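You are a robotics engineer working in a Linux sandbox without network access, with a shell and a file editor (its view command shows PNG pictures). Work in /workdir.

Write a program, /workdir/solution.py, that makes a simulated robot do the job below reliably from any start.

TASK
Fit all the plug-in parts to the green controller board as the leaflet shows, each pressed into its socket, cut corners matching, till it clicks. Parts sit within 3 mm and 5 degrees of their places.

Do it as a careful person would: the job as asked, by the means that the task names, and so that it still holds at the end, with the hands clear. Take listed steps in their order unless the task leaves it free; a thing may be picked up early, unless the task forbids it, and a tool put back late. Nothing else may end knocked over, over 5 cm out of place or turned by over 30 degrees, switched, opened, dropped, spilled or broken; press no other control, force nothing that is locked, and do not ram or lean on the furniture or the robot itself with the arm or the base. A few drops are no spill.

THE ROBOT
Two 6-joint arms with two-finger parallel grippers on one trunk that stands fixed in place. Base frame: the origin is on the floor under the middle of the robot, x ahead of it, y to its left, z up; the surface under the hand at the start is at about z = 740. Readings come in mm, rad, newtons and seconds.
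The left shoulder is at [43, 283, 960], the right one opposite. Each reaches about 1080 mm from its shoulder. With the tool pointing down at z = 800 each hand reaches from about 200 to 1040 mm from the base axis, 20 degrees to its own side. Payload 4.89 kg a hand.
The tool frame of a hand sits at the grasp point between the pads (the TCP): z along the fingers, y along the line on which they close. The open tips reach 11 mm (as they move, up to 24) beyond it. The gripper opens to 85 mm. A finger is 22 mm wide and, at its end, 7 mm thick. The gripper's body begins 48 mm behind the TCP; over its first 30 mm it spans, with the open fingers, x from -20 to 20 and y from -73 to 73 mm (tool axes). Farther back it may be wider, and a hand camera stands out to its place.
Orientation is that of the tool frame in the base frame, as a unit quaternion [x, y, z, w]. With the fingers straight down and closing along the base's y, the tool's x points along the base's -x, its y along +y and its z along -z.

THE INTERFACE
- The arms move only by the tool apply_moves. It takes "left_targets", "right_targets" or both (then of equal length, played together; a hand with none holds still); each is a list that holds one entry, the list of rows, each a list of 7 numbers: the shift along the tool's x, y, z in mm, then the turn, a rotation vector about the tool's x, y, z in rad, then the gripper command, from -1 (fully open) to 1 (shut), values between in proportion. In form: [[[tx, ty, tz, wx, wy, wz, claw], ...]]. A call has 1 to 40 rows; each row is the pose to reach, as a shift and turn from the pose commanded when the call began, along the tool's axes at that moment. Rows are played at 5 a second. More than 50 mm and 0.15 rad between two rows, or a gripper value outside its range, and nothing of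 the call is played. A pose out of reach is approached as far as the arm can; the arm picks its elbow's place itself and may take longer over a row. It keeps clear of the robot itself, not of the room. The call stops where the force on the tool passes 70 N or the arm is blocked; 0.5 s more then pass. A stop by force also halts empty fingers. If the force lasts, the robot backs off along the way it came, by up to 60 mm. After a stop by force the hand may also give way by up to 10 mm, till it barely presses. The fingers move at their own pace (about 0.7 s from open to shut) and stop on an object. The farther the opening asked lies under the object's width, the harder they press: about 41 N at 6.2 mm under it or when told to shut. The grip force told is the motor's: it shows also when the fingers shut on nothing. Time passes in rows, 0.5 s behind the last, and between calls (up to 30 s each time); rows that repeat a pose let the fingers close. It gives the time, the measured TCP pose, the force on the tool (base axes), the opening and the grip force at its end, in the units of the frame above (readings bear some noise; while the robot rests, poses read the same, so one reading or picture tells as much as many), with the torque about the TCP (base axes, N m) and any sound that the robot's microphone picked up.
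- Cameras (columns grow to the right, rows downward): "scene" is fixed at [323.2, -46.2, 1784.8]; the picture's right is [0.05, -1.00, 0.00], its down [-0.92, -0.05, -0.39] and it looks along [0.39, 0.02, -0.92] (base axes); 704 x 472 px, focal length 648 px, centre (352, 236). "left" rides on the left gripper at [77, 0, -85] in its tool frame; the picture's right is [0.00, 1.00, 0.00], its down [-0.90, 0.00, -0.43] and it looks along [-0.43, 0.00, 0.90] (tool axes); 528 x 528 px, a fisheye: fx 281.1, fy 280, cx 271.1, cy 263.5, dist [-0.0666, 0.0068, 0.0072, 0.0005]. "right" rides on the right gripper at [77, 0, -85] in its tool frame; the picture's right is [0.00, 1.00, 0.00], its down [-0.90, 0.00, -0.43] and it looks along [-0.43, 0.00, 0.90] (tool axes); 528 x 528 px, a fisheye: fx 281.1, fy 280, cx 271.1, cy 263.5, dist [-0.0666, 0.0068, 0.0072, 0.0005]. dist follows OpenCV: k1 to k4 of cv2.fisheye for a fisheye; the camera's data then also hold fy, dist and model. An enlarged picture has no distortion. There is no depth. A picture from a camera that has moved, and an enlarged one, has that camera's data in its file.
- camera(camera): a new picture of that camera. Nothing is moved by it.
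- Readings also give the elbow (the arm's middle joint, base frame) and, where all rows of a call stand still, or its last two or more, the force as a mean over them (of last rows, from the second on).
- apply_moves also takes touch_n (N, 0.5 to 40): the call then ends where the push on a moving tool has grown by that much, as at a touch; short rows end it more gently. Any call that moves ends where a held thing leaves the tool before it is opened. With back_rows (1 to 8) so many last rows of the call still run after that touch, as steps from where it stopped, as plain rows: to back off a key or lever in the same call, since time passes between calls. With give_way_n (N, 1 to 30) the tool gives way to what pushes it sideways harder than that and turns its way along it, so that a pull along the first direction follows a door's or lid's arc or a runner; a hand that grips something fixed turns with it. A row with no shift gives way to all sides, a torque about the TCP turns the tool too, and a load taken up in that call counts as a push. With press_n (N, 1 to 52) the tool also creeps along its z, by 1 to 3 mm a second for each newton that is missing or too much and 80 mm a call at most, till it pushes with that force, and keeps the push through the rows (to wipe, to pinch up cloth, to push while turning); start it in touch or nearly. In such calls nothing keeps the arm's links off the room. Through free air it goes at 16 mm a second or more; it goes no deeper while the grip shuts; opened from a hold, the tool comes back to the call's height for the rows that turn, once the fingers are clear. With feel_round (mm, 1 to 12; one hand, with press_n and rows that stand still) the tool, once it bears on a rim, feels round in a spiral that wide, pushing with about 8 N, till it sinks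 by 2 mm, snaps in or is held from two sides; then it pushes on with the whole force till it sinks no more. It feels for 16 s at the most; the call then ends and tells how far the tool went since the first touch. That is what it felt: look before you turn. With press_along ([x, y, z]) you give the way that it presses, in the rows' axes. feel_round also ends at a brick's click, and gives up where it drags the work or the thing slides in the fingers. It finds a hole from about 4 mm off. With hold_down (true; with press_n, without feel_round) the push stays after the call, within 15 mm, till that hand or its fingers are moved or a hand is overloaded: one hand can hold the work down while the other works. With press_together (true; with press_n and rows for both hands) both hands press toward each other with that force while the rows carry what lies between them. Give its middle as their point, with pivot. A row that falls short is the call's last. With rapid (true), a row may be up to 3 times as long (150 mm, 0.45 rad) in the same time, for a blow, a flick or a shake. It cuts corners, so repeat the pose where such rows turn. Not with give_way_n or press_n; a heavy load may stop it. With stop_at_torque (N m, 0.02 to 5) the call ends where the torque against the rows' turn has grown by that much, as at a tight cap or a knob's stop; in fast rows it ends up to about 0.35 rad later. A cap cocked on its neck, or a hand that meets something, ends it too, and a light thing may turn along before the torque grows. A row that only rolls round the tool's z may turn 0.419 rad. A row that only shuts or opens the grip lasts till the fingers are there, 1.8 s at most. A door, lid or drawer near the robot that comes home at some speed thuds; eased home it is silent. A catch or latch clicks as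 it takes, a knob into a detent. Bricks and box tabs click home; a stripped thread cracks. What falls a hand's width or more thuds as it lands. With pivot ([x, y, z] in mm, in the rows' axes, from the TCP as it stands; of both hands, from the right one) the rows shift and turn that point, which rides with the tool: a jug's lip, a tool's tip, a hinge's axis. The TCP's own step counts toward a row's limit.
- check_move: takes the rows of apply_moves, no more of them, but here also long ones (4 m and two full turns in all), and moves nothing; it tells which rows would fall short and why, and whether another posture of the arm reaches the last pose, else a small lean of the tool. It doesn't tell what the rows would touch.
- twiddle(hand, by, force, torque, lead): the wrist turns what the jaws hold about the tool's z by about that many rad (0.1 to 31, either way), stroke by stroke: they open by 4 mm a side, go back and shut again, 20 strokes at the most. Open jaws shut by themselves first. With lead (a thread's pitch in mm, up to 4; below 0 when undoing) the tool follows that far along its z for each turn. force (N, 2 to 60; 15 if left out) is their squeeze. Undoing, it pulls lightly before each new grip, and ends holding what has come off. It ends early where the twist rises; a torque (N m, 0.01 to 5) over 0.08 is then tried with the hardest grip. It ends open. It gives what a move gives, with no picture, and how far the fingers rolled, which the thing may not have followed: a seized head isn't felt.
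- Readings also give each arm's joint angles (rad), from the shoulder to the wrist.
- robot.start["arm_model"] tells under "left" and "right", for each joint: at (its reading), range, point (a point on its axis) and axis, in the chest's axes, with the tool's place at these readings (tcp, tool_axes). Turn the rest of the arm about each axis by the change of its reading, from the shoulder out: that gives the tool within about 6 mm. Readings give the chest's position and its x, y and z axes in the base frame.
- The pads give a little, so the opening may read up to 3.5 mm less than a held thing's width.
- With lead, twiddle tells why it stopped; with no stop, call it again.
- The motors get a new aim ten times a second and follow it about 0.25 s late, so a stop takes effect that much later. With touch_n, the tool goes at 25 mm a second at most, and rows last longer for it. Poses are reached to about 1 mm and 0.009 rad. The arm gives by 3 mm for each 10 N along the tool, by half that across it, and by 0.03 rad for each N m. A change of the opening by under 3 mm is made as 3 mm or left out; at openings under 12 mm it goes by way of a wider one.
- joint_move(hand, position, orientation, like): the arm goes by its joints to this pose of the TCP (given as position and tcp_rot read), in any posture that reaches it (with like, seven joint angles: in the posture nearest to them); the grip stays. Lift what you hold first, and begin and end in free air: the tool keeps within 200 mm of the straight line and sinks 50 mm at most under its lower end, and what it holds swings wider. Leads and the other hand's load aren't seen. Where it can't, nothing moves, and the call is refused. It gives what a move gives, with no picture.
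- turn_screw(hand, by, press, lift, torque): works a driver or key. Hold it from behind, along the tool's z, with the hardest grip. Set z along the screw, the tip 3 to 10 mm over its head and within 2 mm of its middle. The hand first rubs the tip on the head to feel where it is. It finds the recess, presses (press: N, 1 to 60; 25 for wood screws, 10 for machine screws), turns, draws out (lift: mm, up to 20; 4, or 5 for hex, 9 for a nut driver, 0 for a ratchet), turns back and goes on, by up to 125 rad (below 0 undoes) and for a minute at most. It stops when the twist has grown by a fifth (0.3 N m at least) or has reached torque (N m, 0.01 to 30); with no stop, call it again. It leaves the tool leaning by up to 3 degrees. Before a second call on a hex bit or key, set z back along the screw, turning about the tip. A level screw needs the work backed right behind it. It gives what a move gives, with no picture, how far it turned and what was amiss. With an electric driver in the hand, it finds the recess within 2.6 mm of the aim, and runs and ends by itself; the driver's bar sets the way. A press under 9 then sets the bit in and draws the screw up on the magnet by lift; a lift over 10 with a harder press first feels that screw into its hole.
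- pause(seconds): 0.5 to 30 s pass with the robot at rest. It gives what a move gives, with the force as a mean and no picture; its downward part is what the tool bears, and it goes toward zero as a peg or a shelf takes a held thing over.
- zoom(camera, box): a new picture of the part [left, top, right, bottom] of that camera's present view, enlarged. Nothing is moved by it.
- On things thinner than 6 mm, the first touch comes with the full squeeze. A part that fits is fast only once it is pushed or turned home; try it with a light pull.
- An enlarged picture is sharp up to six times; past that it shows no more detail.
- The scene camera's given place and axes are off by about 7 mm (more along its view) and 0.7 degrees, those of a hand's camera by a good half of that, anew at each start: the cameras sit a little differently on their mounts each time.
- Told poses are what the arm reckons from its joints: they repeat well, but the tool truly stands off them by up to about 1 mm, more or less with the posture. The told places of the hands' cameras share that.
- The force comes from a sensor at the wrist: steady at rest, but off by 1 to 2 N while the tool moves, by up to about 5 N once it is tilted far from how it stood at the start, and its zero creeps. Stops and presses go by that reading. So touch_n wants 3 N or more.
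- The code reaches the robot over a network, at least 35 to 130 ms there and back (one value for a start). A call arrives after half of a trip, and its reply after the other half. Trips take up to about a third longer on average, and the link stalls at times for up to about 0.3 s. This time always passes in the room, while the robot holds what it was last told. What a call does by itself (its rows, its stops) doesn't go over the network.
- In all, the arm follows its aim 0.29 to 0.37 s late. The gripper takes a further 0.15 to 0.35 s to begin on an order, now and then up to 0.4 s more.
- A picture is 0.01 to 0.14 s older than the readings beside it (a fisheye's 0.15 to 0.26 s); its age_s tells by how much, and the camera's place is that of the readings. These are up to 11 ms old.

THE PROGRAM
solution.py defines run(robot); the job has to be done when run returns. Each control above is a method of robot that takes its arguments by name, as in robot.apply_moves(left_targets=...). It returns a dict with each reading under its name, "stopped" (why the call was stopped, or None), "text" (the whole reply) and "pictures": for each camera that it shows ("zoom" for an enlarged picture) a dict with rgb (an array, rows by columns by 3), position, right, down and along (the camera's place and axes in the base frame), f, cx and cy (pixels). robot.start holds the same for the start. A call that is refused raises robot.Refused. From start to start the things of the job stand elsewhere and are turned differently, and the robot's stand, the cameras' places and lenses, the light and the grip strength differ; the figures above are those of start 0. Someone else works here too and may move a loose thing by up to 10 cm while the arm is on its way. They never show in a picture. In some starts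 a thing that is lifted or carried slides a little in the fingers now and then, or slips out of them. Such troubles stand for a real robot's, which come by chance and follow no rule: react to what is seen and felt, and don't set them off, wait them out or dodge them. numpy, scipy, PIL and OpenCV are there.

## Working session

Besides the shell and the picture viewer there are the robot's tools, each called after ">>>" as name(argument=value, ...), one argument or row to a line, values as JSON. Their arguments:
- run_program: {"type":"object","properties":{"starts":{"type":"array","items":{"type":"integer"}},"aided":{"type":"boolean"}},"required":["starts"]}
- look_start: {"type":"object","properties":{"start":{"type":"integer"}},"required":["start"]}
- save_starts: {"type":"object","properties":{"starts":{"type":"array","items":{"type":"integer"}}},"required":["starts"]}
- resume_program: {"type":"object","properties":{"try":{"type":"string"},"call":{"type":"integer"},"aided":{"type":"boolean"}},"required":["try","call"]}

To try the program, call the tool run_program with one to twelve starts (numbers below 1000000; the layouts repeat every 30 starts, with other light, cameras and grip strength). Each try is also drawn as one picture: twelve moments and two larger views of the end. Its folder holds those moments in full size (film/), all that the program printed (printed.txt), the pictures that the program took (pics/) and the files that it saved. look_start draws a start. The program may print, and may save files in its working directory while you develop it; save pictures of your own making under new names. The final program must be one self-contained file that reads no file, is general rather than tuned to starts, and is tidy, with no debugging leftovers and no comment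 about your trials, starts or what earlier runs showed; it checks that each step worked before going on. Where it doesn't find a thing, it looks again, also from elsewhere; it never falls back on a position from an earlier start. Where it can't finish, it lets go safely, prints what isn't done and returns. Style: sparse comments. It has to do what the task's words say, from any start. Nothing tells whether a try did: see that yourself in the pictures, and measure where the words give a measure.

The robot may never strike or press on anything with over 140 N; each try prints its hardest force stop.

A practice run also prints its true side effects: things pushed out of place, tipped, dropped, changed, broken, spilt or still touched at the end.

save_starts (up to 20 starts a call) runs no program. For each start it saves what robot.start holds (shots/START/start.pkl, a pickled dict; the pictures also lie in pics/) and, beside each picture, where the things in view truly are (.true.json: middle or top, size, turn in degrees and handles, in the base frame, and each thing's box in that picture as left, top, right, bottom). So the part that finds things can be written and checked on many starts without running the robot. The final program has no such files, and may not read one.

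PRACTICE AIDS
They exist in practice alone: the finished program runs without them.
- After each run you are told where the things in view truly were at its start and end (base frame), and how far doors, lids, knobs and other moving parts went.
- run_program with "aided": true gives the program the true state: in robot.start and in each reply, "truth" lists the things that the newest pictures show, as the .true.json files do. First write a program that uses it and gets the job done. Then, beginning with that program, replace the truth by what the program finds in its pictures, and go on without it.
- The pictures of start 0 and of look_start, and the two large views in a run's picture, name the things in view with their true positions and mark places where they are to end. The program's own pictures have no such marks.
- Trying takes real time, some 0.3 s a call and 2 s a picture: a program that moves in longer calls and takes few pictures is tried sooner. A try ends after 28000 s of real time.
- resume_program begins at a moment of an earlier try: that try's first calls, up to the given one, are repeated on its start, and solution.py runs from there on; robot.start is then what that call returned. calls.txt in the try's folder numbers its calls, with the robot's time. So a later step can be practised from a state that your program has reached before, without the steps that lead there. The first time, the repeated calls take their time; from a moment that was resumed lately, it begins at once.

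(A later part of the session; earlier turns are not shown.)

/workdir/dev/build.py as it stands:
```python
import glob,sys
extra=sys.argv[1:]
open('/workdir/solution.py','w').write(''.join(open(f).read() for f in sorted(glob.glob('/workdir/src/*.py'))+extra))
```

```bash
cd /workdir && cat src/a_geometry.py src/b_models.py src/c_view.py
```

```text
"""Fits the plug-in parts to the controller board, in the order of the leaflet.

The hand cameras map the bench and find each part by matching a model of it. A part that lies is first stood up on the
table; then it is taken from above, lined up with its socket and pressed till it clicks. Lengths are in mm, forces in N.
"""
from copy import copy
from functools import cache
from itertools import islice, product

import cv2
import numpy as np
from numpy.lib.stride_tricks import sliding_window_view
from scipy import ndimage, sparse
from scipy.spatial import ConvexHull
from scipy.spatial.transform import Rotation

EX, EY, EZ = np.eye(3)
rad = np.radians


def rot(vector):
    return cv2.Rodrigues(np.array(vector, float))[0]


def rotvec(R):
    return Rotation.from_matrix(R).as_rotvec()


def unit(v):
    return v / np.maximum(np.linalg.norm(v, axis=-1, keepdims=True), 1e-9)


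def angle(a, b):
    return np.arccos(np.clip(np.dot(a, b), -1, 1))


def swing(a, b):
    """The least rotation that takes direction a to direction b."""
    return rot(unit(np.cross(a, b)) * angle(a, b))


class Pose:
    def __init__(self, R, p):
        self.R, self.p = np.array(R, float), np.array(p, float)

    def __call__(self, points):
        return points @ self.R.T + self.p

    def __mul__(self, other):
        return Pose(self.R @ other.R, self(other.p))

    def inv(self):
        return Pose(self.R.T, -self.p @ self.R)

    def moved(self, shift):
        return Pose(self.R, self.p + shift)


def outline(w, d, cut=0.0):
    """A rectangle; its two corners on the +y side are cut off."""
    x, y = w / 2, d / 2
    back = [(x, y - cut), (x - cut, y), (cut - x, y), (-x, y - cut)] if cut else [(x, y), (-x, y)]
    return np.array([(-x, -y), (x, -y)] + back)


def circle(r, n=20):
    a = np.arange(n) * 2 * np.pi / n
    return r * np.c_[np.cos(a), np.sin(a)]


def stack(*layers, at=(0, 0)):
    return np.vstack([np.c_[ring + at, np.full(len(ring), float(z))] for ring, z in layers])


def box(w, d, z0, z1, at=(0, 0)):
    return stack((outline(w, d), z0), (outline(w, d), z1), at=at)


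def cylinder(r, z0, z1, at=(0, 0)):
    return stack((circle(r), z0), (circle(r), z1), at=at)


def dome(r, z0, z1):
    cap = [(circle(r * np.cos(a)), z1 - r + r * np.sin(a)) for a in rad([0, 20, 40, 60, 80])]
    return stack((circle(r), z0), *cap)


def plug(w, d, cut, height=7.0, lead=1.0):
    full = outline(w, d, cut)
    return stack((outline(w - 2 * lead, d - 2 * lead, cut and cut - 0.6 * lead), 0), (full, lead), (full, height))


def along_ring(ring, z, step):
    """Points and tangents along a closed polygon, clear of its corners."""
    points, tangents = [], []
    for a, b in zip(ring, np.roll(ring, -1, 0)):
        n = max(1, round(np.linalg.norm(b - a) / step))
        points.append(a + np.outer((np.arange(n) + 0.5) / n, b - a))
        tangents.append(np.tile(unit(b - a), (n, 1)))
    points, tangents = np.vstack(points), np.vstack(tangents)
    return np.c_[points, np.full(len(points), float(z))], np.c_[tangents, np.zeros(len(points))]


def hidden(points, eye, hulls):
    """Which points have one of the convex hulls between them and the eye."""
    ray = unit(eye - points)
    covered = np.zeros(len(points), bool)
    for planes in hulls:
        rate = ray @ planes[:, :3].T
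        t = -(points @ planes[:, :3].T + planes[:, 3]) / np.where(np.abs(rate) < 1e-9, 1e-9, rate)
        enter = np.where(rate <= -1e-9, t, 0).max(1).clip(0)
        covered |= np.where(rate > -1e-9, t, np.inf).min(1) > enter + 0.15
    return covered


def planes_of(vertices):
    return np.unique(ConvexHull(vertices).equations.round(5), axis=0)


class Shape:
    """Convex solids, each (material, vertices), sampled along their edges and over their faces."""

    def __init__(self, solids, marks=(), step=1.2):
        self.solids = list(solids)
        self.hulls = [planes_of(v) for _, v in solids]
        self.corners = np.vstack([v for _, v in solids])
        self.size = np.ptp(self.corners, axis=0)
        edges, faces = [], []
        for k, (material, vertices) in enumerate([*solids, *marks]):
            hull = ConvexHull(vertices)
            normals = hull.equations[:, :3]
            for i, (simplex, neighbours) in enumerate(zip(hull.simplices, hull.neighbors)):
                for corner, j in enumerate(neighbours):
                    if j > i and normals[i] @ normals[j] < 0.9999:
                        a, b = vertices[np.delete(simplex, corner)]
                        length = np.linalg.norm(b - a)
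                        n = max(1, round(length / step))
                        edges += [[*(a + (b - a) * (m + 0.5) / n), *unit(b - a), *normals[i], *normals[j], length / n]
                                  for m in range(n)]
                if k < len(solids):
                    a, b, c = vertices[simplex]
                    n = int(np.linalg.norm(np.cross(b - a, c - a)) / 2 + (i * 0.618) % 1)
                    uv = np.outer(np.arange(n) + i, [0.7549, 0.5698]) % 1
                    uv = np.where(uv.sum(1, keepdims=True) > 1, 1 - uv, uv)
                    faces += [[*p, *normals[i], k] for p in a + uv @ [b - a, c - a]]
        edges, faces = np.array(edges), np.array(faces)
        self.point, self.tangent, self.side_a, self.side_b = np.split(edges[:, :12], 4, 1)
        self.length = edges[:, 12]
        self.crease = (self.side_a * self.side_b).sum(1) < 0.85
        self.skin, self.skin_normal, self.skin_owner = faces[:, :3], faces[:, 3:6], faces[:, 6].astype(int)

    def edges_seen(self, eye, screens=()):
        """Indices of the edge samples seen from the eye, and which of them lie on a solid's outline."""
        ray = eye - self.point
        a, b = (ray * self.side_a).sum(1) > 0, (ray * self.side_b).sum(1) > 0
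        index = np.flatnonzero((a ^ b) | (a & b & self.crease))
        index = index[~hidden(self.point[index], eye, [*self.hulls, *screens])]
        return index, (a ^ b)[index]

    def skin_seen(self, eye, screens=()):
        """Indices of the face samples seen from the eye, and how squarely they face it."""
        facing = (unit(eye - self.skin) * self.skin_normal).sum(1)
        index = np.flatnonzero(facing > 0.1)
        index = index[~hidden(self.skin[index], eye, [*self.hulls, *screens])]
        return index, facing[index]


class Kind(Shape):
    """A plug-in part. Its frame: origin in the middle, z up when fitted, cut corners toward +y."""

    def __init__(self, name, foot, cut, solids, marks):
        drop = EZ * max(v[:, 2].max() for _, v in solids) / 2
        super().__init__([(m, v - drop) for m, v in solids], [('mark', v - drop) for v in marks])
        self.name, self.keyed = name, cut > 0
        self.rim = outline(foot[0] + 5.2, foot[1] + 5.2, cut and cut + 1.55)
        self.material = np.array([MATERIALS.index(m) for m, _ in solids])
        self.colour, self.round = solids[-1][0], len(solids[-1][1]) > 8
        self.foot = -drop
        self.shoulder = self.solids[-1][1][:, 2].min()
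        self.rests = self.resting_normals()
        self.radius = np.linalg.norm(self.corners, axis=1).max()

    def resting_normals(self):
        """For each side of the part, its up direction when it lies on that side."""
        planes = planes_of(self.corners)
        rests = []
        for down in (-EY, EY, -EX, EX, -EZ, EZ):
            reach = planes[:, :3] @ down
            rests.append(-planes[np.argmin(np.where(reach > 0.01, -planes[:, 3] / np.maximum(reach, 0.01), np.inf)), :3])
        return rests


def block(name, colour, size, foot, cut, marks=()):
    solids = [(colour, plug(*foot, cut)), (colour, box(*size[:2], PLUG, size[2]))]
    return Kind(name, foot, cut, solids, marks)


def terminal(name, colour, ways):
    width = 7.6 * ways
    screws = [cylinder(2.7, 23.9, 24.2, at=(7.6 * (i + 0.5) - width / 2, 0)) for i in range(ways)]
    return block(name, colour, (width, 14.8, 24), (width - 4.5, 10.5), 3, screws)


def module(name, colour, pcb, foot, cut, body, marks=()):
    solids = [('cream', plug(*foot, cut)), ('cream', box(foot[0] + 4.5, foot[1] + 4.3, PLUG, 11)),
              ('pcb', box(*pcb, 11, 12.5)), (colour, body)]
    return Kind(name, foot, cut, solids, marks)


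def lamp(colour):
    return module(colour + ' lamp', colour, (17, 16), (10.5, 8.5), 2.6, dome(7.3, 12.5, 31.5))


# For each material: the two ends of its range of log(R/G), log(B/G), a tolerance, and limits of its log brightness.
TINTS = {
    'table': ((-0.27, 0.17), (-0.35, 0.21), 0.08, 3.5, 6), 'grey': ((0, 0), (-0.04, 0.03), 0.09, 4.3, 6),
    'white': ((0.02, -0.02), (-0.03, 0.02), 0.09, 4.7, 6), 'black': ((0, 0), (-0.05, 0.03), 0.12, 0, 4.9),
    'cream': ((0, -0.04), (-0.04, -0.14), 0.11, 4.3, 6), 'pcb': ((-0.22, -0.1), (-0.85, -0.5), 0.17, 0, 5.3),
    'green': ((-0.32, -0.24), (-1.3, -0.85), 0.2, 3.8, 6), 'red': ((0.45, -0.03), (1.5, -0.1), 0.2, 0, 6),
    'orange': ((0.3, -0.3), (0.72, -0.9), 0.17, 0, 6), 'yellow': ((0.1, -0.5), (0.22, -2), 0.17, 0, 6),
    'blue': ((-0.22, 0.38), (-0.55, 0.7), 0.15, 0, 6)}
MATERIALS = list(TINTS)
PLUG = 7.0
KINDS = {k.name: k for k in [
    block('timer', 'grey', (39.8, 14.6, 32.6), (35.4, 10.5), 3, [cylinder(4, 32.5, 33.6, at=(12.3, 0))]),
    module('buzzer', 'black', (25, 24), (14.5, 10.5), 3, cylinder(11.5, 12.5, 25.7),
           [box(4.2, 0.9, 25.6, 25.8, at=(7, 0)), box(0.9, 4.2, 25.6, 25.8, at=(7, 0))]),
    module('relay', 'blue', (25, 19), (18.5, 8.5), 2.6, box(18.8, 15.4, 12.5, 27.9)),
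    block('orange fuse', 'orange', (25.9, 11.6, 24), (21.4, 7.4), 0),
    block('red fuse', 'red', (25.9, 11.6, 24), (21.4, 7.4), 0),
    lamp('red'), lamp('yellow'), lamp('green'),
    block('coding block', 'white', (14.9, 12.6, 24.9), (10.5, 8.5), 0),
    terminal('orange terminal', 'orange', 2), terminal('grey terminal', 'grey', 4), terminal('green terminal', 'green', 3)]}

# Not a part, but much like the coding block.
LEAD_PLUG = Kind('lead plug', (10, 10.4), 0, [
    ('white', plug(10, 10.4, 0, 9.6)), ('white', stack((circle(4.3), 28.8), (circle(2.9), 39.2))), ('white', box(13.4, 14, 9.6, 28.8))], [])

# On top of the parts without cut corners: the text, its width and height, and whether it is light (1) or dark (-1).
LETTERING = {'red fuse': ('10 A', 14.6, 5.4, 1), 'orange fuse': ('5 A', 14.6, 7.0, 1), 'coding block': ('CODE', 12.0, 3.4, -1)}

# The leaflet's steps in order: socket label, part, and the socket's place on the board
# (x to the right, y toward the cut corners, z = 0 at the sockets' rims).
PLAN = [
    ('BZ1', 'buzzer', 96, 48), ('TIMER', 'timer', -88, 48),
    ('K1', 'relay', -30, 48), ('K2', 'relay', 9, 48), ('K3', 'relay', 48, 48),
    ('F2', 'red fuse', -64, 0), ('F1', 'orange fuse', -102, 0),
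    ('GREEN 1', 'green lamp', 28, 0), ('GREEN 2', 'green lamp', 55, 0),
    ('YELLOW 1', 'yellow lamp', 1, 0), ('YELLOW 2', 'yellow lamp', 109, 0),
    ('RED 1', 'red lamp', -26, 0), ('RED 2', 'red lamp', 82, 0),
    ('CALL KEYS', 'grey terminal', 6, -48), ('12 V IN', 'orange terminal', -34, -48), ('CODE', 'coding block', -106, -48),
    ('OUT A', 'green terminal', 54, -48), ('OUT B', 'green terminal', 98, -48)]




def chroma(log):
    """Redness, blueness and brightness of logarithmic RGB values."""
    return np.stack([log[..., 0] - log[..., 1], log[..., 2] - log[..., 1], log.mean(-1)], -1)


def likeness(colours, material):
    """From 0 to 1: how well colours, as chroma gives them, suit a material."""
    a, b, tolerance, darkest, lightest = TINTS[material]
    along, offset = np.subtract(b, a), colours[..., :2] - a
    offset -= (offset @ along / (along @ along)).clip(0, 1)[..., None] * along
    light = colours[..., 2]
    inside = (np.minimum(light - darkest, lightest - light) / 0.3 + 0.5).clip(0, 1)
    return (np.exp(-((offset ** 2).sum(-1) / tolerance ** 2) ** 2) * inside).astype('f')


def detail(image):
    return (image - cv2.GaussianBlur(image, (0, 0), 4)).clip(-0.3, 0.3)


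class View:
    """An enlarged picture, with the place that it was taken from and the fingers that hide part of it."""

    def __init__(self, picture, camera, screens=()):
        U, _, V = np.linalg.svd(np.array([picture['right'], picture['down'], picture['along']]).T)
        self.told = Pose(U @ V, picture['position'])
        self.f, self.centre = picture['f'], np.array([picture['cx'], picture['cy']])
        self.camera, self.screens = camera, screens
        self.log = cv2.GaussianBlur(np.log(picture['rgb'].astype('f') + 20), (0, 0), 0.8)

    @property
    def pose(self):
        return self.told * self.camera.mount

    @property
    def eye(self):
        return self.told(self.camera.mount.p)

    def project(self, points):
        q = self.pose.inv()(points)
        return self.centre + self.f * q[..., :2] / np.maximum(q[..., 2:], 1)

    def frames(self, points, border=3):
        pixels = self.project(points)
        return ((pixels > border) & (pixels < np.array(self.log.shape[1::-1]) - 1 - border)).all(-1)

    def shows(self, points, border=3):
        shown = self.frames(points, border)
        shown[shown] = ~hidden(points[shown], self.eye, self.screens)
        return shown

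    def pixel_size(self, point):
        return np.linalg.norm(point - self.eye) / self.f

    def sample(self, points, image=None):
        """The picture's values at a two-dimensional array of points."""
        return cv2.remap(self.log if image is None else image, self.project(points).astype('f'), None,
                         cv2.INTER_LINEAR, borderMode=cv2.BORDER_REPLICATE)

    def patch(self, points, step):
        """Like sample, for points on a grid that may be coarser than the pixels."""
        blur = 0.4 * step / self.pixel_size(points.mean((0, 1)))
        return self.sample(points, cv2.GaussianBlur(self.log, (0, 0), blur) if blur > 0.6 else None)

    def colours(self, points, step):
        return chroma(self.patch(points, step)) - [*self.camera.cast, 0]

    def find_edges(self, points, tangents, reach, sign=0):
        """For each point: the direction across its edge, and the offset and contrast of the nearest real edge."""
        across = unit(np.cross(tangents, self.eye - points))
        pixel = self.pixel_size(points.mean(0))
        step = max(0.7 * pixel, reach / 12, 0.12)
        n = int(np.ceil(reach / step)) + 2
        t = np.arange(-n, n + 1) * step
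        line = points[:, None] + across[:, None] * t[:, None]
        values = sum(self.sample(line + tangents[:, None] * k * max(0.35, pixel)) for k in (-1, 0, 1)) / 3
        change = values[:, 2:] - values[:, :-2]
        slope = (sign * change.sum(2)).clip(0) if sign else np.linalg.norm(change, axis=2)
        before, here, after, t = slope[:, :-2], slope[:, 1:-1], slope[:, 2:], t[2:-2]
        peak = (here >= before) & (here >= after)
        best = np.arange(len(points)), (peak * np.sqrt(here) * np.exp(-(t / max(reach, step)) ** 2)).argmax(1)
        a, b, c = before[best], here[best], after[best]
        return across, t[best[1]] + step * ((a - c) / (2 * (a - 2 * b + c) - 1e-9)).clip(-0.5, 0.5), b * peak[best]


def robust_step(J, r, weight, scale, prior, pull):
    """Solves J x = r, discounting misfits beyond scale, with x drawn toward pull by the weights prior."""
    x, w = np.zeros(J.shape[1]), weight / 2
    for _ in range(6):
        x = np.linalg.solve(J.T @ (J * w[:, None]) + np.diag(prior), J.T @ (w * r) + prior * pull)
        w = weight / (1 + ((J @ x - r) / scale) ** 2)
    return x


def plane_grid(frame, half_x, half_y, step=1.0):
    """Points of a frame's xy plane: rows run along its x, columns along its y."""
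    x, y = np.meshgrid(np.arange(-half_x, half_x + step / 2, step), np.arange(-half_y, half_y + step / 2, step),
                       indexing='ij')
    return frame(np.stack([x, y, 0 * x], -1))


def level(position, yaw=0.0):
    return Pose(rot(EZ * yaw), position)
```

```bash
cd /workdir && cat src/d_pose.py src/f_board.py
```

```text
def sphere(n):
    k = np.arange(n) + 0.5
    z, a = 1 - 2 * k / n, k * np.pi * (3 - 5 ** 0.5)
    return np.c_[np.sqrt(1 - z * z) * np.cos(a), np.sqrt(1 - z * z) * np.sin(a), z]


def rotations(ups, turns):
    """Rotations that raise each of the directions ups, at so many turns about the vertical."""
    raised = [swing(up, EZ) if up[2] > -0.999 else rot(EX * np.pi) for up in ups]
    return np.array([rot(EZ * 2 * np.pi * k / turns) @ R for R in raised for k in range(turns)])


SIGHT_LINES = sphere(240)
ANY_ROTATION = rotations([up for up in sphere(200) if up[1] >= 0], 30)
HALF_TURN = Pose(rot(EZ * np.pi), np.zeros(3))
EDGE_WORTH, SAMPLES, CELL = 3.0, 72, 1.5


def edge_weights(shape, index, on_outline, ray):
    return shape.length[index] * np.linalg.norm(np.cross(shape.tangent[index], ray), axis=1) * np.where(on_outline, 1, 0.6)


def even_choice(weights):
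    total = np.cumsum(weights)
    return np.searchsorted(total, (np.arange(SAMPLES) + 0.5) * total[-1] / SAMPLES), np.full(SAMPLES, total[-1] / SAMPLES)


@cache
def sights(kind):
    """From every side: indices of seen edge samples, of seen face samples, and what each is worth."""
    found = []
    for ray in SIGHT_LINES:
        edges, on_outline = kind.edges_seen(ray * 250)
        skin, facing = kind.skin_seen(ray * 250)
        i, length = even_choice(edge_weights(kind, edges, on_outline, ray))
        j, area = even_choice(facing)
        found.append((edges[i], skin[j], np.r_[length * EDGE_WORTH, area]))
    return [np.array(column) for column in zip(*found)]


class Sighting:
    """What a view shows round a point, resampled on a plane that faces the camera."""
    HALF, STEP = 48.0, CELL / 2

    def __init__(self, view, centre):
        self.view, self.distance = view, np.linalg.norm(view.eye - centre)
        self.frame = Pose(swing(EZ, unit(view.eye - centre)), centre)
        grid = plane_grid(self.frame, self.HALF, self.HALF, self.STEP)
        self.shown = view.shows(grid)
        self.colours = view.colours(grid, self.STEP)
        bins = tuple(np.moveaxis(((self.colours + [1.5, 2, -3]) / [0.05, 0.05, 0.08]).astype(int).clip(0, 59), 2, 0))
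        around = view.frames(grid) & (np.linalg.norm(grid - centre, axis=2) > 27)
        counts = np.zeros((60, 60, 60), 'f')
        np.add.at(counts, tuple(b[around] for b in bins), 1 / max(around.sum(), 500))
        common = (ndimage.uniform_filter(counts, 3)[bins] * 27 / 0.08).clip(0, 1)
        self.background = np.maximum(common, likeness(self.colours, 'table'))
        self.vote = cache(self.vote)
        self.edges = cache(self.edges)

    def flatten(self, local):
        return local[..., :2] * (self.distance / (self.distance - local[..., 2:]))

    def vote(self, material):
        return (likeness(self.colours, MATERIALS[material]) - self.background - 0.2) * self.shown

    def edges(self):
        """Edge strength for eight directions."""
        a, b, light = np.moveaxis(self.colours, 2, 0)
        image = np.dstack([a * 0.8, b * 0.8, light * 1.7]).astype('f')
        gx, gy = cv2.Sobel(image, -1, 0, 1) / 4, cv2.Sobel(image, -1, 1, 0) / 4
        total = np.linalg.norm(np.dstack([gx, gy]), axis=2) + 1e-6
        maps = []
        for turn in np.arange(8) * np.pi / 8:
            share = np.linalg.norm(gy * np.cos(turn) - gx * np.sin(turn), axis=2) / total
            maps.append(((share ** 8 * total / (total + 0.12) - 0.2) * self.shown).astype('f'))
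        return maps

    def rough_scores(self, kind, turns, centres):
        """Scores of a kind at each rotation, for each of that rotation's centres."""
        local = self.frame.R.T @ turns
        edges, skin, worth = (table[(local[:, 2] @ SIGHT_LINES.T).argmax(1)] for table in sights(kind))
        points = np.concatenate([kind.point[edges], kind.skin[skin]], 1) @ local.transpose(0, 2, 1)
        tangents = kind.tangent[edges] @ local.transpose(0, 2, 1)
        materials, slot = np.unique(kind.material, return_inverse=True)
        channel = np.c_[np.round(np.arctan2(tangents[..., 1], tangents[..., 0]) * 8 / np.pi).astype(int) % 8,
                        8 + slot[kind.skin_owner[skin]]]
        half, play = int(kind.radius / CELL) + 1, 13
        cell = np.round(self.flatten(points) / CELL).astype(int).clip(-half, half) + half
        size, margin = 2 * half + 1, round(self.HALF / CELL) - half - play
        maps = np.array([cv2.GaussianBlur(m.astype('f'), (0, 0), 1.0)[::2, ::2] for m in [*self.edges(), *map(self.vote, materials)]])
        windows = sliding_window_view(maps[:, margin:len(maps[0]) - margin, margin:len(maps[0]) - margin], (2 * play + 1,) * 2, (1, 2))
        column = (channel * size + cell[..., 0]) * size + cell[..., 1]
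        templates = sparse.csr_matrix((worth.ravel().astype('f'), column.ravel(), np.arange(len(turns) + 1) * 2 * SAMPLES),
                                      (len(turns), len(maps) * size * size))
        scores = templates @ windows.reshape(templates.shape[1], -1)
        shift = np.round(self.flatten(self.frame.inv()(centres)) / CELL).astype(int).clip(-play, play) + play
        return np.take_along_axis(scores, shift[..., 0] * (2 * play + 1) + shift[..., 1], 1)

    def assess(self, kind, pose):
        """Edge length that is matched and that is in sight; likewise the colour votes and their area."""
        eye = pose.inv()(self.view.eye)
        points, tangents, weights = edges_in(self.view, kind, pose)
        if len(points) < 10:
            return np.zeros(4)
        _, offset, contrast = self.view.find_edges(points, tangents, 1.0)
        tolerance = 0.3 + 0.35 * self.view.pixel_size(pose.p)
        matched = weights @ (contrast / (contrast + 0.03) * np.exp(-(offset / tolerance) ** 2))
        index, facing = kind.skin_seen(eye)
        cell = np.round((self.flatten((self.frame.inv() * pose)(kind.skin[index])) + self.HALF) / self.STEP).astype(int)
        i, j = cell.clip(0, len(self.shown) - 1).T
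        material = kind.material[kind.skin_owner[index]]
        votes = sum((self.vote(m)[i, j] * facing)[material == m].sum() for m in set(material))
        return np.array([matched, weights.sum(), votes, facing @ self.shown[i, j]])


def edges_in(view, shape, pose):
    eye = pose.inv()(view.eye)
    index, on_outline = shape.edges_seen(eye)
    points = pose(shape.point[index])
    shown = view.shows(points)
    return points[shown], shape.tangent[index[shown]] @ pose.R.T, edge_weights(shape, index, on_outline, unit(eye))[shown]


def refine(shape, pose, views, slack, axes=np.eye(3), reaches=(2.5, 1.6, 1.0, 0.7)):
    """Moves a pose onto the edges in the views; slack says how far it may go along and about the axes."""
    start, shifts = pose, np.zeros((len(views), 3))
    prior = np.r_[slack, [0.4 if len(views) > 1 else 0.01] * shifts.size] ** -2.0
    for reach in reaches:
        blocks = [np.zeros((0, len(prior) + 2))]
        for k, view in enumerate(views):
            points, tangents, weights = edges_in(view, shape, pose.moved(shifts[k]))
            if len(points) > 10:
                across, offset, contrast = view.find_edges(points, tangents, reach)
                J = np.zeros((len(points), len(prior)))
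                J[:, :3], J[:, 3:6], J[:, 6 + 3 * k:9 + 3 * k] = across @ axes, np.cross(points - pose.p, across) @ axes, across
                trust = weights * contrast / (contrast + 0.08) / (0.35 + 0.5 * view.pixel_size(pose.p)) ** 2
                blocks.append(np.c_[J, offset, trust])
        A = np.vstack(blocks)
        pull = np.r_[(start.p - pose.p) @ axes, rotvec(start.R @ pose.R.T) @ axes, -shifts.ravel()]
        x = robust_step(A[:, :-2], A[:, -2], A[:, -1], reach / 3, prior, pull)
        pose, shifts = Pose(rot(axes @ x[3:6]) @ pose.R, pose.p + axes @ x[:3]), shifts + x[6:].reshape(-1, 3)
    return pose, shifts


class Fit:
    """A kind of part at the pose, near a first guess, that suits the sightings best."""

    def __init__(self, kind, guess, sightings, slack, **options):
        self.kind = kind
        self.pose, shifts = refine(kind, guess, [s.view for s in sightings], slack, **options)
        matched, length, votes, area = np.mean([s.assess(kind, self.pose.moved(d)) for s, d in zip(sightings, shifts)], 0)
        self.score = EDGE_WORTH * (matched - 0.35 * length) + votes - 12 * np.mean(shifts ** 2)
        self.edge_share, self.colour_share = matched / max(length, 20), votes / max(area, 50)
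        self.quality = self.edge_share + self.colour_share / 2


def guesses(kind, sightings, floors, resting, keep):
    """The likeliest poses round the sightings' centre, the part's lowest point at one of the heights floors."""
    turns = rotations(np.array(kind.rests)[[0, 2, 4, 5]], 36) if resting else ANY_ROTATION
    grid = plane_grid(level(sightings[0].frame.p * [1, 1, 0]), 12, 12, CELL if resting else 2).reshape(-1, 3)
    grid = np.vstack([grid + EZ * z for z in floors])
    centres = (grid - EZ * (turns[:, 2] @ kind.corners.T).min(1)[:, None, None]).astype('f')
    scores = sum(s.rough_scores(kind, turns, centres) for s in sightings) / len(sightings)
    best, found = scores.max(1), []
    for _ in range(keep):
        k = best.argmax()
        found.append((best[k], Pose(turns[k], centres[k, scores[k].argmax()])))
        for same in (turns[k], turns[k] @ HALF_TURN.R):
            best[(turns * same).sum((1, 2)) > 1 + 2 * np.cos(rad(25))] = -np.inf
    return found


def sightings_of(views, centre, most=3):
    """The sharpest of the views that show a place, from well separate points."""
    chosen = []
    for view in sorted(views, key=lambda v: v.pixel_size(centre)):
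        if (view.shows(centre[None], 18 / view.pixel_size(centre))[0] and len(chosen) < most
                and all(np.linalg.norm(view.eye - other.eye) > 25 for other in chosen)):
            chosen.append(view)
    return [Sighting(view, centre) for view in chosen]


def best_fit(kind, sightings, floors, thorough):
    """The best pose of a kind, lying on a side or, where the ground is uneven or thorough is asked, tilted."""
    flat = len(floors) == 1
    rough = guesses(kind, sightings, floors, True, 3)
    fits = [Fit(kind, pose, sightings, (9, 9, 0.3 if flat else 4, 0.02, 0.02, 0.5))
            for score, pose in rough if score > 0.6 * rough[0][0] or pose is rough[0][1]]
    best = max(fits, key=lambda f: f.score)
    if (thorough and best.quality < 0.95) or (not flat and best.quality > 0.4):
        tilted = [Fit(kind, pose, sightings, (9, 9, 4, 0.3, 0.3, 0.3)) for _, pose in guesses(kind, sightings, floors, False, 4)]
        best = max([best] + [f for f in tilted if f.score > best.score + 15], key=lambda f: f.score)
    best.pose = best.pose.moved(EZ * max(floors[0] - best.pose(kind.corners)[:, 2].min(), 0))
    return best


def best_colour(fit, sightings):
    """Of the kinds that differ from a fit's kind in colour alone, the one that the sightings suit best."""
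    alike = [kind for kind in KINDS.values() if np.allclose(kind.size, fit.kind.size)]
    return max(alike, key=lambda kind: sum(s.assess(kind, fit.pose)[2] for s in sightings))


def is_lead_plug(fit, sightings, table):
    if fit.kind.colour != LEAD_PLUG.colour:
        return False
    rival = best_fit(LEAD_PLUG, sightings, np.array([table]), False)
    return rival.score > fit.score and rival.edge_share > fit.edge_share and np.linalg.norm(rival.pose.p - fit.pose.p) < 12


def key_side(fit, sightings, expected):
    """Of a fit's pose and that pose turned round, the one whose cut corners show, or else the expected one."""
    turned = fit.pose * HALF_TURN
    margin = 6 * np.sign((expected.R * (fit.pose.R - turned.R)).sum())
    if fit.kind.keyed:
        a, b = (Fit(fit.kind, pose, sightings, (3, 3, 3, 0.1, 0.1, 0.1), reaches=(1.6, 1, 0.7)) for pose in (fit.pose, turned))
        margin += a.score - b.score
    return fit.pose if margin >= 0 else turned


def reads_backward(kind, pose, view):
    """Whether the lettering on top of a part shows that it is turned round from a pose."""
    text, width, height, sign = LETTERING[kind.name]
    letters = cv2.putText(np.zeros((60, 200), np.uint8), text, (5, 50), cv2.FONT_HERSHEY_SIMPLEX, 1.5, 255, 5)
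    x, y, w, h = cv2.boundingRect(letters)
    pattern = cv2.resize(letters[y:y + h, x:x + w].astype('f'), (round(5 * width), round(5 * height)), interpolation=cv2.INTER_AREA)
    pattern = detail(cv2.GaussianBlur(pattern / 800, (0, 0), 1))
    top = sign * view.sample(plane_grid(pose * level(-kind.foot), width / 2 + 3, height / 2 + 1.5, 0.2))[..., 2].T
    forward, backward = (cv2.matchTemplate(detail(t), pattern, cv2.TM_CCOEFF_NORMED).max() for t in (top[::-1], top[:, ::-1]))
    return backward > forward + 0.08


class Snapshot:
    """The edges of a held part that the hand's camera sees run from finger to finger, in the tool's frame."""

    def __init__(self, kind, tool, held, view):
        self.kind, self.held, self.tool_in_view = kind, held, view.told.inv() * tool
        points, tangents, self.weights = edges_in(view, kind, tool * held)
        if len(points):
            across, offset, contrast = view.find_edges(points, tangents, 1.6)
            self.points, self.tangents = tool.inv()(points + across * offset[:, None]), tangents @ tool.R
            self.weights *= self.tangents[:, 1] ** 2 * contrast / (contrast + 0.06)

    def agreement(self, tool, view):
        _, offset, contrast = view.find_edges(tool(self.points), self.tangents @ tool.R.T, 0.7)
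        return self.weights @ (contrast / (contrast + 0.015) * np.exp(-(offset / 0.4) ** 2)) / self.weights.sum()

    def slip(self, view):
        """How the part has since slid and swivelled, or spun if it is round, between the pads; None if it hasn't."""
        tool = view.told * self.tool_in_view
        unmoved = self.agreement(tool, view) if self.weights.sum() > 3 else 1
        if unmoved > 0.65:
            return None
        down = unit(-tool.R[2] * [1, 0, 1])
        hinges = [(EZ * 17, EY, 0.35), (self.held.p, self.held.R[:, 2], 0.15)][:1 + self.kind.round]
        best = unmoved + 0.15, None
        for (point, axis, stiffness), slide, turn in product(hinges, np.arange(-3, 14, 0.6), rad(np.arange(-45, 46, 3))):
            slip = Pose(rot(axis * turn), point + down * slide) * level(-point)
            score = self.agreement(tool * slip, view) - 0.005 * abs(slide) - stiffness * abs(turn)
            best = max(best, (score, slip), key=lambda b: b[0])
        return best[1]


RIM_HEIGHT, SEATED = 27.5, 6.3
BLACK_SOCKETS = ('TIMER', 'F1', 'F2')
RAILS = [outline(14, 150) + (x, -2) for x in (-130, 130)]


def cream_rims(filled=()):
    return [KINDS[name].rim + (x, y) for label, name, x, y in PLAN if label not in (*BLACK_SOCKETS, *filled)]


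def seat(board, socket):
    """The pose of a part that is fitted to a socket."""
    _, name, x, y = socket
    return board * level(np.array([x, y, -SEATED]) - KINDS[name].foot)


def match_board(view, around, reach, turns, step=1.0, filled=()):
    """Where near a pose the board's rails and empty sockets show best in a view: (score, pose)."""
    grid = plane_grid(around, 160 + reach, 160 + reach, step)
    shown = view.shows(grid)
    image = detail(view.patch(grid, step)[..., 0]) * shown
    best, n = (-np.inf, around), round(160 / step)
    for turn in turns:
        def corners(ring):
            return [(((ring @ rot(EZ * turn)[:2, :2].T)[:, ::-1] / step + n) * 16).astype(int)]

        pattern = np.zeros((2 * n + 1, 2 * n + 1), np.uint8)
        for rim in cream_rims(filled):
            cv2.polylines(pattern, corners(rim - unit(rim - rim.mean(0)) * 1.4), True, 255, 1, cv2.LINE_AA, 4)
        for rail in RAILS:
            cv2.fillPoly(pattern, corners(rail), 90, cv2.LINE_AA, 4)
        pattern = detail(cv2.GaussianBlur(pattern.astype('f') / 255, (0, 0), 0.7))
        _, score, _, (j, i) = cv2.minMaxLoc(cv2.matchTemplate(image, pattern / np.abs(pattern).sum(), cv2.TM_CCORR))
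        if score > best[0]:
            best = score, around * level([i * step - reach, j * step - reach, 0], turn)
    return best


def track_board(view, board, filled, screens=(), turn_slack=0.004):
    """Moves the board's pose onto its bright outlines in a view; also tells what share of them is matched."""
    rings = [along_ring(rail, -5.5, 4) for rail in RAILS] + [along_ring(rim, 0, 1.5) for rim in cream_rims(filled)]
    points, tangents = map(np.vstack, zip(*rings))
    seen = view.shows(board(points), 12) & ~hidden(board(points), view.eye, screens)
    if seen.sum() < 15:
        return board, 0.0
    start = board
    for reach in (3, 2, 1.2, 0.8):
        P = board(points[seen])
        across, offset, contrast = view.find_edges(P, tangents[seen] @ board.R.T, reach, sign=-1)
        middle = P.mean(0)
        J = np.c_[across[:, :2], np.cross(P - middle, across)[:, 2]]
        pull = np.r_[(start(board.inv()(middle)) - middle)[:2], rotvec(start.R @ board.R.T)[2]]
        x = robust_step(J, offset, 1.0 * (contrast > 0.06), reach / 4, np.array([1.5, 1.5, turn_slack]) ** -2, pull)
        board = level(middle + [x[0], x[1], 0], x[2]) * level(-middle) * board
    return board, np.mean((np.abs(offset - J @ x) < 0.5) & (contrast > 0.06))


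def calibrate(camera, views, board):
    """Fits the camera's mount and the board's pose to the sockets' rims in several views; returns that pose, or None."""
    def matches(depth):
        camera.mount = level(EZ * depth)
        return [match_board(view, board, 28, rad([-2, -1, 0, 1, 2])) for view in views]

    points, tangents = map(np.vstack, zip(*(along_ring(rim, 0, 2.5) for rim in cream_rims())))
    height = board.p[2]
    depth = max(range(-24, 25, 4), key=lambda d: sum(score for score, _ in matches(d)))
    found = [pose for _, pose in matches(depth)]
    board = Pose(found[0].R, np.mean([f.p for f in found], 0))
    shifts = np.array([f.p - board.p for f in found])
    prior = np.r_[4, 4, 7, [0.007] * 3, 100, 100, 0.15, 1, [0.4] * shifts.size] ** -2
    for reach in (2.5, 1.8, 1.2, 0.8, 0.8):
        blocks = []
        for k, view in enumerate(views):
            P = board(points) + shifts[k]
            across, offset, contrast = view.find_edges(P, tangents @ board.R.T, reach, sign=-1)
            J = np.zeros((len(P), len(prior)))
            J[:, :3], J[:, 3:6] = -across @ view.pose.R, -np.cross(P - view.eye, across) @ view.pose.R
            J[:, 6:9], J[:, 9], J[:, 10 + 3 * k:13 + 3 * k] = across, np.cross(P - board.p, across)[:, 2], across
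            blocks.append(np.c_[J, np.where(contrast > 0.1, offset, 9)][view.shows(P)])
        A = np.vstack(blocks)
        pull = -np.r_[camera.mount.p, rotvec(camera.mount.R), 0, 0, board.p[2] - height, 0, shifts.ravel()]
        x = robust_step(A[:, :-1], A[:, -1], 8.0 * (A[:, -1] < 9), reach / 5, prior, pull)
        camera.mount = camera.mount * Pose(rot(x[3:6]), x[:3])
        board, shifts = Pose(rot(EZ * x[9]) @ board.R, board.p + x[6:9]), shifts + x[10:].reshape(-1, 3)
    if np.mean(np.abs(A[:, -1]) < 0.4) > 0.35 and np.abs(shifts).max() < 2.5:
        return board
    camera.mount = level(np.zeros(3))
    return None
```

```bash
cd /workdir && cat src/e_arm.py; ls runs | tail -20
```

```text
DOWN = np.diag([-1.0, 1.0, -1.0])
LENS = np.array([77.0, 0.0, -85.0])
OPEN = 85.2


def attitude(yaw, tilt=(0, 0, 0)):
    return rot(tilt) @ rot(EZ * yaw) @ DOWN


def yaw_and_tilt(R):
    lean = swing(-EZ, R[:, 2])
    turn = lean.T @ R @ DOWN
    return np.arctan2(turn[1, 0], turn[0, 0]), rotvec(lean)


def tip_reach(opening):
    """How far the fingertips reach beyond the TCP."""
    return np.interp(opening, [17, 30, 42, 55, 70, OPEN], [24, 23.3, 22, 20, 16.3, 11])


def fingers(opening):
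    tip, y = tip_reach(opening), opening / 2
    solids = []
    for side in (-1, 1):
        solids += [box(22, 7, tip - 6, tip, (0, side * (y + 3.5))), box(22, 13, tip - 38, tip - 6, (0, side * (y + 6.5))),
                   np.vstack([box(30, 22, tip - 42, tip - 38, (0, side * (y + 11))),
                              box(40, 33, tip - 56, tip - 43, (0, side * (y + 16.5))),
                              box(40, 50, -80, -55, (0, side * 45))])]
    return solids


def gripper(opening):
    return fingers(opening) + [box(40, 146, -100, -48), cylinder(42, -200, -90), box(82, 46, -120, -81, (61, 0)),
                               box(30, 36, -125, -81, (-40, 0))]


class Camera:
    """A hand camera: its lens, how it truly sits on its mount, and its colour cast."""

    def __init__(self, picture):
        self.f = np.array([picture['f'], picture['fy']])
        self.centre, self.dist = np.array([picture['cx'], picture['cy']]), picture['dist']
        self.size = len(picture['rgb'])
        self.axes = np.array([picture['right'], picture['down'], picture['along']]).T
        self.mount = Pose(np.eye(3), np.zeros(3))
        self.cast = np.zeros(2)

    def box(self, ray, spread):
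        """The square of the fisheye picture that lies within an angle of a ray, given in the camera's axes."""
        off = angle(unit(ray), EZ)
        middle = self.centre + self.f * unit(ray[:2]) * off * (1 + self.dist @ off ** np.array([2, 4, 6, 8]))
        half = np.clip(self.f[0] * spread, self.size / 12, self.size * 0.43)
        middle = middle.clip(half, self.size - half)
        return [int(v) for v in (*(middle - half), *(middle + half))]


class Hand:
    def __init__(self, robot, side):
        self.robot, self.side = robot, side
        self.opening, self.board, self.clicks = OPEN, None, 0
        self.read(robot.start)
        self.camera = Camera(robot.start['pictures'][side])
        self.camera_axes = self.pose.R.T @ self.camera.axes
        model = robot.start['arm_model'][side]
        base, shoulder, elbow, outer, inner = np.array(model['point'])[[0, 1, 3, 4, 5]]
        across, bend = np.array(model['axis'])[[1, 5]]
        wrist = inner + bend * ((model['tcp'] - inner) @ bend)
        self.base = base + robot.start['chest position']
        self.upper = np.linalg.norm(np.cross(elbow - shoulder, across))
        self.fore = np.linalg.norm(np.cross(outer - elbow, across))
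        self.offset, self.neck = (wrist - base) @ across, np.linalg.norm(wrist - inner)
        self.length = np.linalg.norm(model['tcp'] - wrist)
        self.roll_limit = model['range'][-1][1] - 0.08

    def read(self, reply):
        self.reply = reply
        self.clicks += 'snap' in str(reply.get('heard'))
        self.pose = Pose(Rotation.from_quat(reply[self.side + '_tcp_rot']).as_matrix(), reply[self.side + '_position'])
        self.width, self.force = reply[self.side + '_grip_width'], np.array(reply[self.side + '_wrist_force'])

    def posture(self, poses):
        """For tool poses: which are in reach, the wrist's roll, and points along the arm's outer links."""
        R, p = np.array([q.R for q in poses]), np.array([q.p for q in poses])
        wrist = p - self.length * R[..., 2]
        r = wrist - self.base
        heading = np.arctan2(r[:, 1], r[:, 0]) - np.arcsin((self.offset / np.hypot(r[:, 0], r[:, 1])).clip(-1, 1))
        ahead = np.c_[np.cos(heading), np.sin(heading), 0 * heading]
        across = np.cross(EZ, ahead)
        bend = unit(np.cross(R[..., 2], across))
        inner = wrist - self.neck * bend
        outer = inner - self.offset * across
        span = np.linalg.norm(outer - self.base, axis=1)
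        rise = np.arctan2((outer - self.base)[:, 2], ((outer - self.base) * ahead).sum(1))
        rise += np.arccos(((span ** 2 + self.upper ** 2 - self.fore ** 2) / (2 * span * self.upper)).clip(-1, 1))
        elbow = self.base + self.upper * (ahead * np.cos(rise)[:, None] + EZ * np.sin(rise)[:, None])
        roll = np.arctan2(-(bend * R[..., 1]).sum(1), -(bend * R[..., 0]).sum(1))
        links = np.stack([wrist, inner, outer] + [outer + (elbow - outer) * k for k in (0.2, 0.4, 0.6, 0.8, 1.0)], 1)
        x, y, z = np.moveaxis(links, 2, 0)
        at_trunk = ((x < np.interp(z, [860, 950], [235, 190])) & (np.abs(y) < 320) & (z < 1100)).any(1)
        fine = ((span > 230) & (span < self.upper + self.fore - 15) & (np.abs(roll) < self.roll_limit)
                & (np.abs((R[..., 2] * across).sum(1)) < 0.88) & ~at_trunk)
        return fine, roll, links

    def between(self, a, b, step=45.0):
        """Poses along the straight way from a to b, turning the way round that the wrist can."""
        (yaw_a, tilt_a), (yaw_b, tilt_b) = yaw_and_tilt(a.R), yaw_and_tilt(b.R)
        roll_a, roll_b = self.posture([a, b])[1]
        yaw_b += 2 * np.pi * np.round((roll_b - roll_a - yaw_b + yaw_a) / (2 * np.pi))
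        turn = np.hypot(yaw_b - yaw_a, np.linalg.norm(tilt_b - tilt_a))
        n = int(max(np.linalg.norm(b.p - a.p) / step, turn / 0.135)) + 1
        return [Pose(attitude(yaw_a + (yaw_b - yaw_a) * k, tilt_a + (tilt_b - tilt_a) * k), a.p + (b.p - a.p) * k)
                for k in np.arange(1, n + 1) / n]

    def rows(self, poses):
        here, claw = self.pose.inv(), float(np.clip(1 - 2 * self.opening / OPEN, -1, 1))
        rows = [[*map(float, (here * q).p), *map(float, rotvec((here * q).R)), claw] for q in poses]
        return {self.side + '_targets': [rows]}

    def play(self, poses, **options):
        """Goes through the poses, less than half a turn in a call; returns why it stopped early, or None."""
        while poses:
            n = next((k for k, q in enumerate(poses) if k == 38 or np.trace(self.pose.R.T @ q.R) < -0.7), len(poses))
            now, poses = poses[:n], poses[n:]
            try:
                self.read(self.robot.apply_moves(**self.rows(now + now[-1:] * (2 * bool(poses))), **options))
            except self.robot.Refused as refusal:
                return str(refusal)
            if self.reply['stopped']:
                return self.reply['stopped']
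        return None

    def follow(self, corners, step=45.0):
        legs = zip([self.pose] + corners, corners)
        return self.play([q for a, b in legs for q in self.between(a, b, step) + [b, b]])

    def feel(self, corners, beyond, force=4.0):
        """Follows the corners and goes on past the last until it touches, slowly at the end; tells how far it is short."""
        goal = corners[-1]
        way = unit(goal.p - ([self.pose] + corners)[-2].p)
        corners = [self.pose, *corners[:-1], goal.moved(-5 * way)]
        poses = [q for a, b in zip(corners, corners[1:]) for q in self.between(a, b, 5)]
        poses += [goal.moved(way * k) for k in (-3.5, *np.arange(-2, beyond + 0.1))]
        touched = self.play(poses + poses[-1:], touch_n=force) is not None
        return touched, (goal.p - self.pose.p) @ way

    def press(self, forces, rows=6, **options):
        """Pushes down with growing forces until something clicks, then takes the push off again."""
        free, clicks = self.force, self.clicks
        for force in forces:
            aside = (self.force - free) * [0.15, 0.15, 0]
            self.play([self.pose.moved(aside)] * rows, press_n=force, press_along=(-self.pose.R[2]).tolist(), **options)
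            if self.clicks > clicks:
                break
        for _ in range(5):
            excess = self.force - free
            if np.linalg.norm(excess) < 3.5:
                break
            self.play([self.pose.moved(excess * [0.15, 0.15, 0.3])] * 3)

    def grip(self, opening):
        self.opening = opening
        return self.play([self.pose] * 2)

    def view(self, point, radius):
        ray = self.camera_axes.T @ (self.pose.inv()(point) - LENS)
        box = self.camera.box(ray, np.arctan(radius / np.linalg.norm(ray)))
        picture = self.robot.zoom(camera=self.side, box=box)['pictures']['zoom']
        return View(picture, self.camera, [planes_of(self.pose(solid)) for solid in fingers(self.width)])
034_start19
034_start37
035_start20
035_start21
035_start22
035_start23
036_start21
037_start21
038_start22
039_start0
040_start0
041_start24
041_start25
041_start26
041_start27
049_start334
049_start344
049_start377
049_start433
050_start344
```

```bash
cd /workdir && export OMP_NUM_THREADS=1 OPENBLAS_NUM_THREADS=1 && cat dev/t19.py && ls runs/050_start344 && python3 dev/build.py dev/x_debug.py && python3 -c "import solution"
```

```text
from lib import *
import re
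class Cam:
    def __init__(s): s.mount=Pose(np.eye(3),np.zeros(3));s.cast=np.zeros(2)
def pic(folder,i):
    return run_view(folder,i)[0]
def replay(folder,first=1,n_extra=6,fitted={},cams=None,width=(85,85)):
    L=open(f'/workdir/runs/{folder}/log.txt').read()
    tabs=re.findall(r'table (\w+) ([\d.]+)',L);cal=re.findall(r'calib \d+ \[([^\]]*)\] True \[([^\]]*)\] \[([^\]]*)\]',L)
    C={};B={}
    for (s,z),(b,p,r) in zip(tabs,cal):
        C[s]=Cam();C[s].mount=Pose(rot(rad(np.array(r.split(),float))),np.array(p.split(),float));B[s]=np.array(b.split(),float)
    close,wide=[],[]
    for h in range(2):
        P=[pic(folder,first+12*h+k) for k in range(12)];side='left' if P[0]['position'][1]>0 else 'right';mine=[]
        for k,j in enumerate(P):
            tool=Pose(DOWN,j['position']-DOWN@LENS);v=View(j,C[side],[planes_of(tool(s)) for s in fingers(width[h])])
            (wide if k and np.allclose(j['position'],P[k-1]['position'],atol=1) else mine).append(v)
        C[side].cast=colour_cast(mine);close+=mine
    order=['left','right'] if side=='left' else ['right','left']
    extra=[View(pic(folder,first+24+k),C[order[k>=n_extra//2]]) for k in range(n_extra)]
    board=match_board(extra[0],level((B['left']+B['right'])/2,-np.pi/2),3,rad(np.arange(-6,6.1,.5)),1.0,fitted)[1]
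    parts=[]
    for s in PLAN:
        if s[0] in fitted: p=Part(KINDS[s[1]],None);p.socket=s;parts.append(p)
    return Scene(close+wide,board,parts,[]),close+extra,L
if __name__=='__main__':
  for f in sys.argv[1:]:
    if f=='second': S,V,L=replay('032_start10',80,2,dict.fromkeys(['BZ1','TIMER','K1','K2']),width=(0,85))
    else: S,V,L=replay(f)
    t=time.time();S.find_parts(V,f=='second')
    ex=[(k,np.array(p.split(),float)) for k,p in re.findall(r'examine ([a-z ]+) \[([^\]]*)\]',L)]
    odd=[(p.kind.name,p.pose.p.round()) for p in S.parts if not p.socket and min([np.linalg.norm(q-p.pose.p) for k,q in ex if k==p.kind.name]+[99])>8]
    print(f,'t %.0f'%(time.time()-t),len(S.parts),'lack',[k.name for k in KINDS.values() if S.lacking(k)],'odd',odd,flush=True)
calls.txt
film
film.png
printed.txt
solution.py
```

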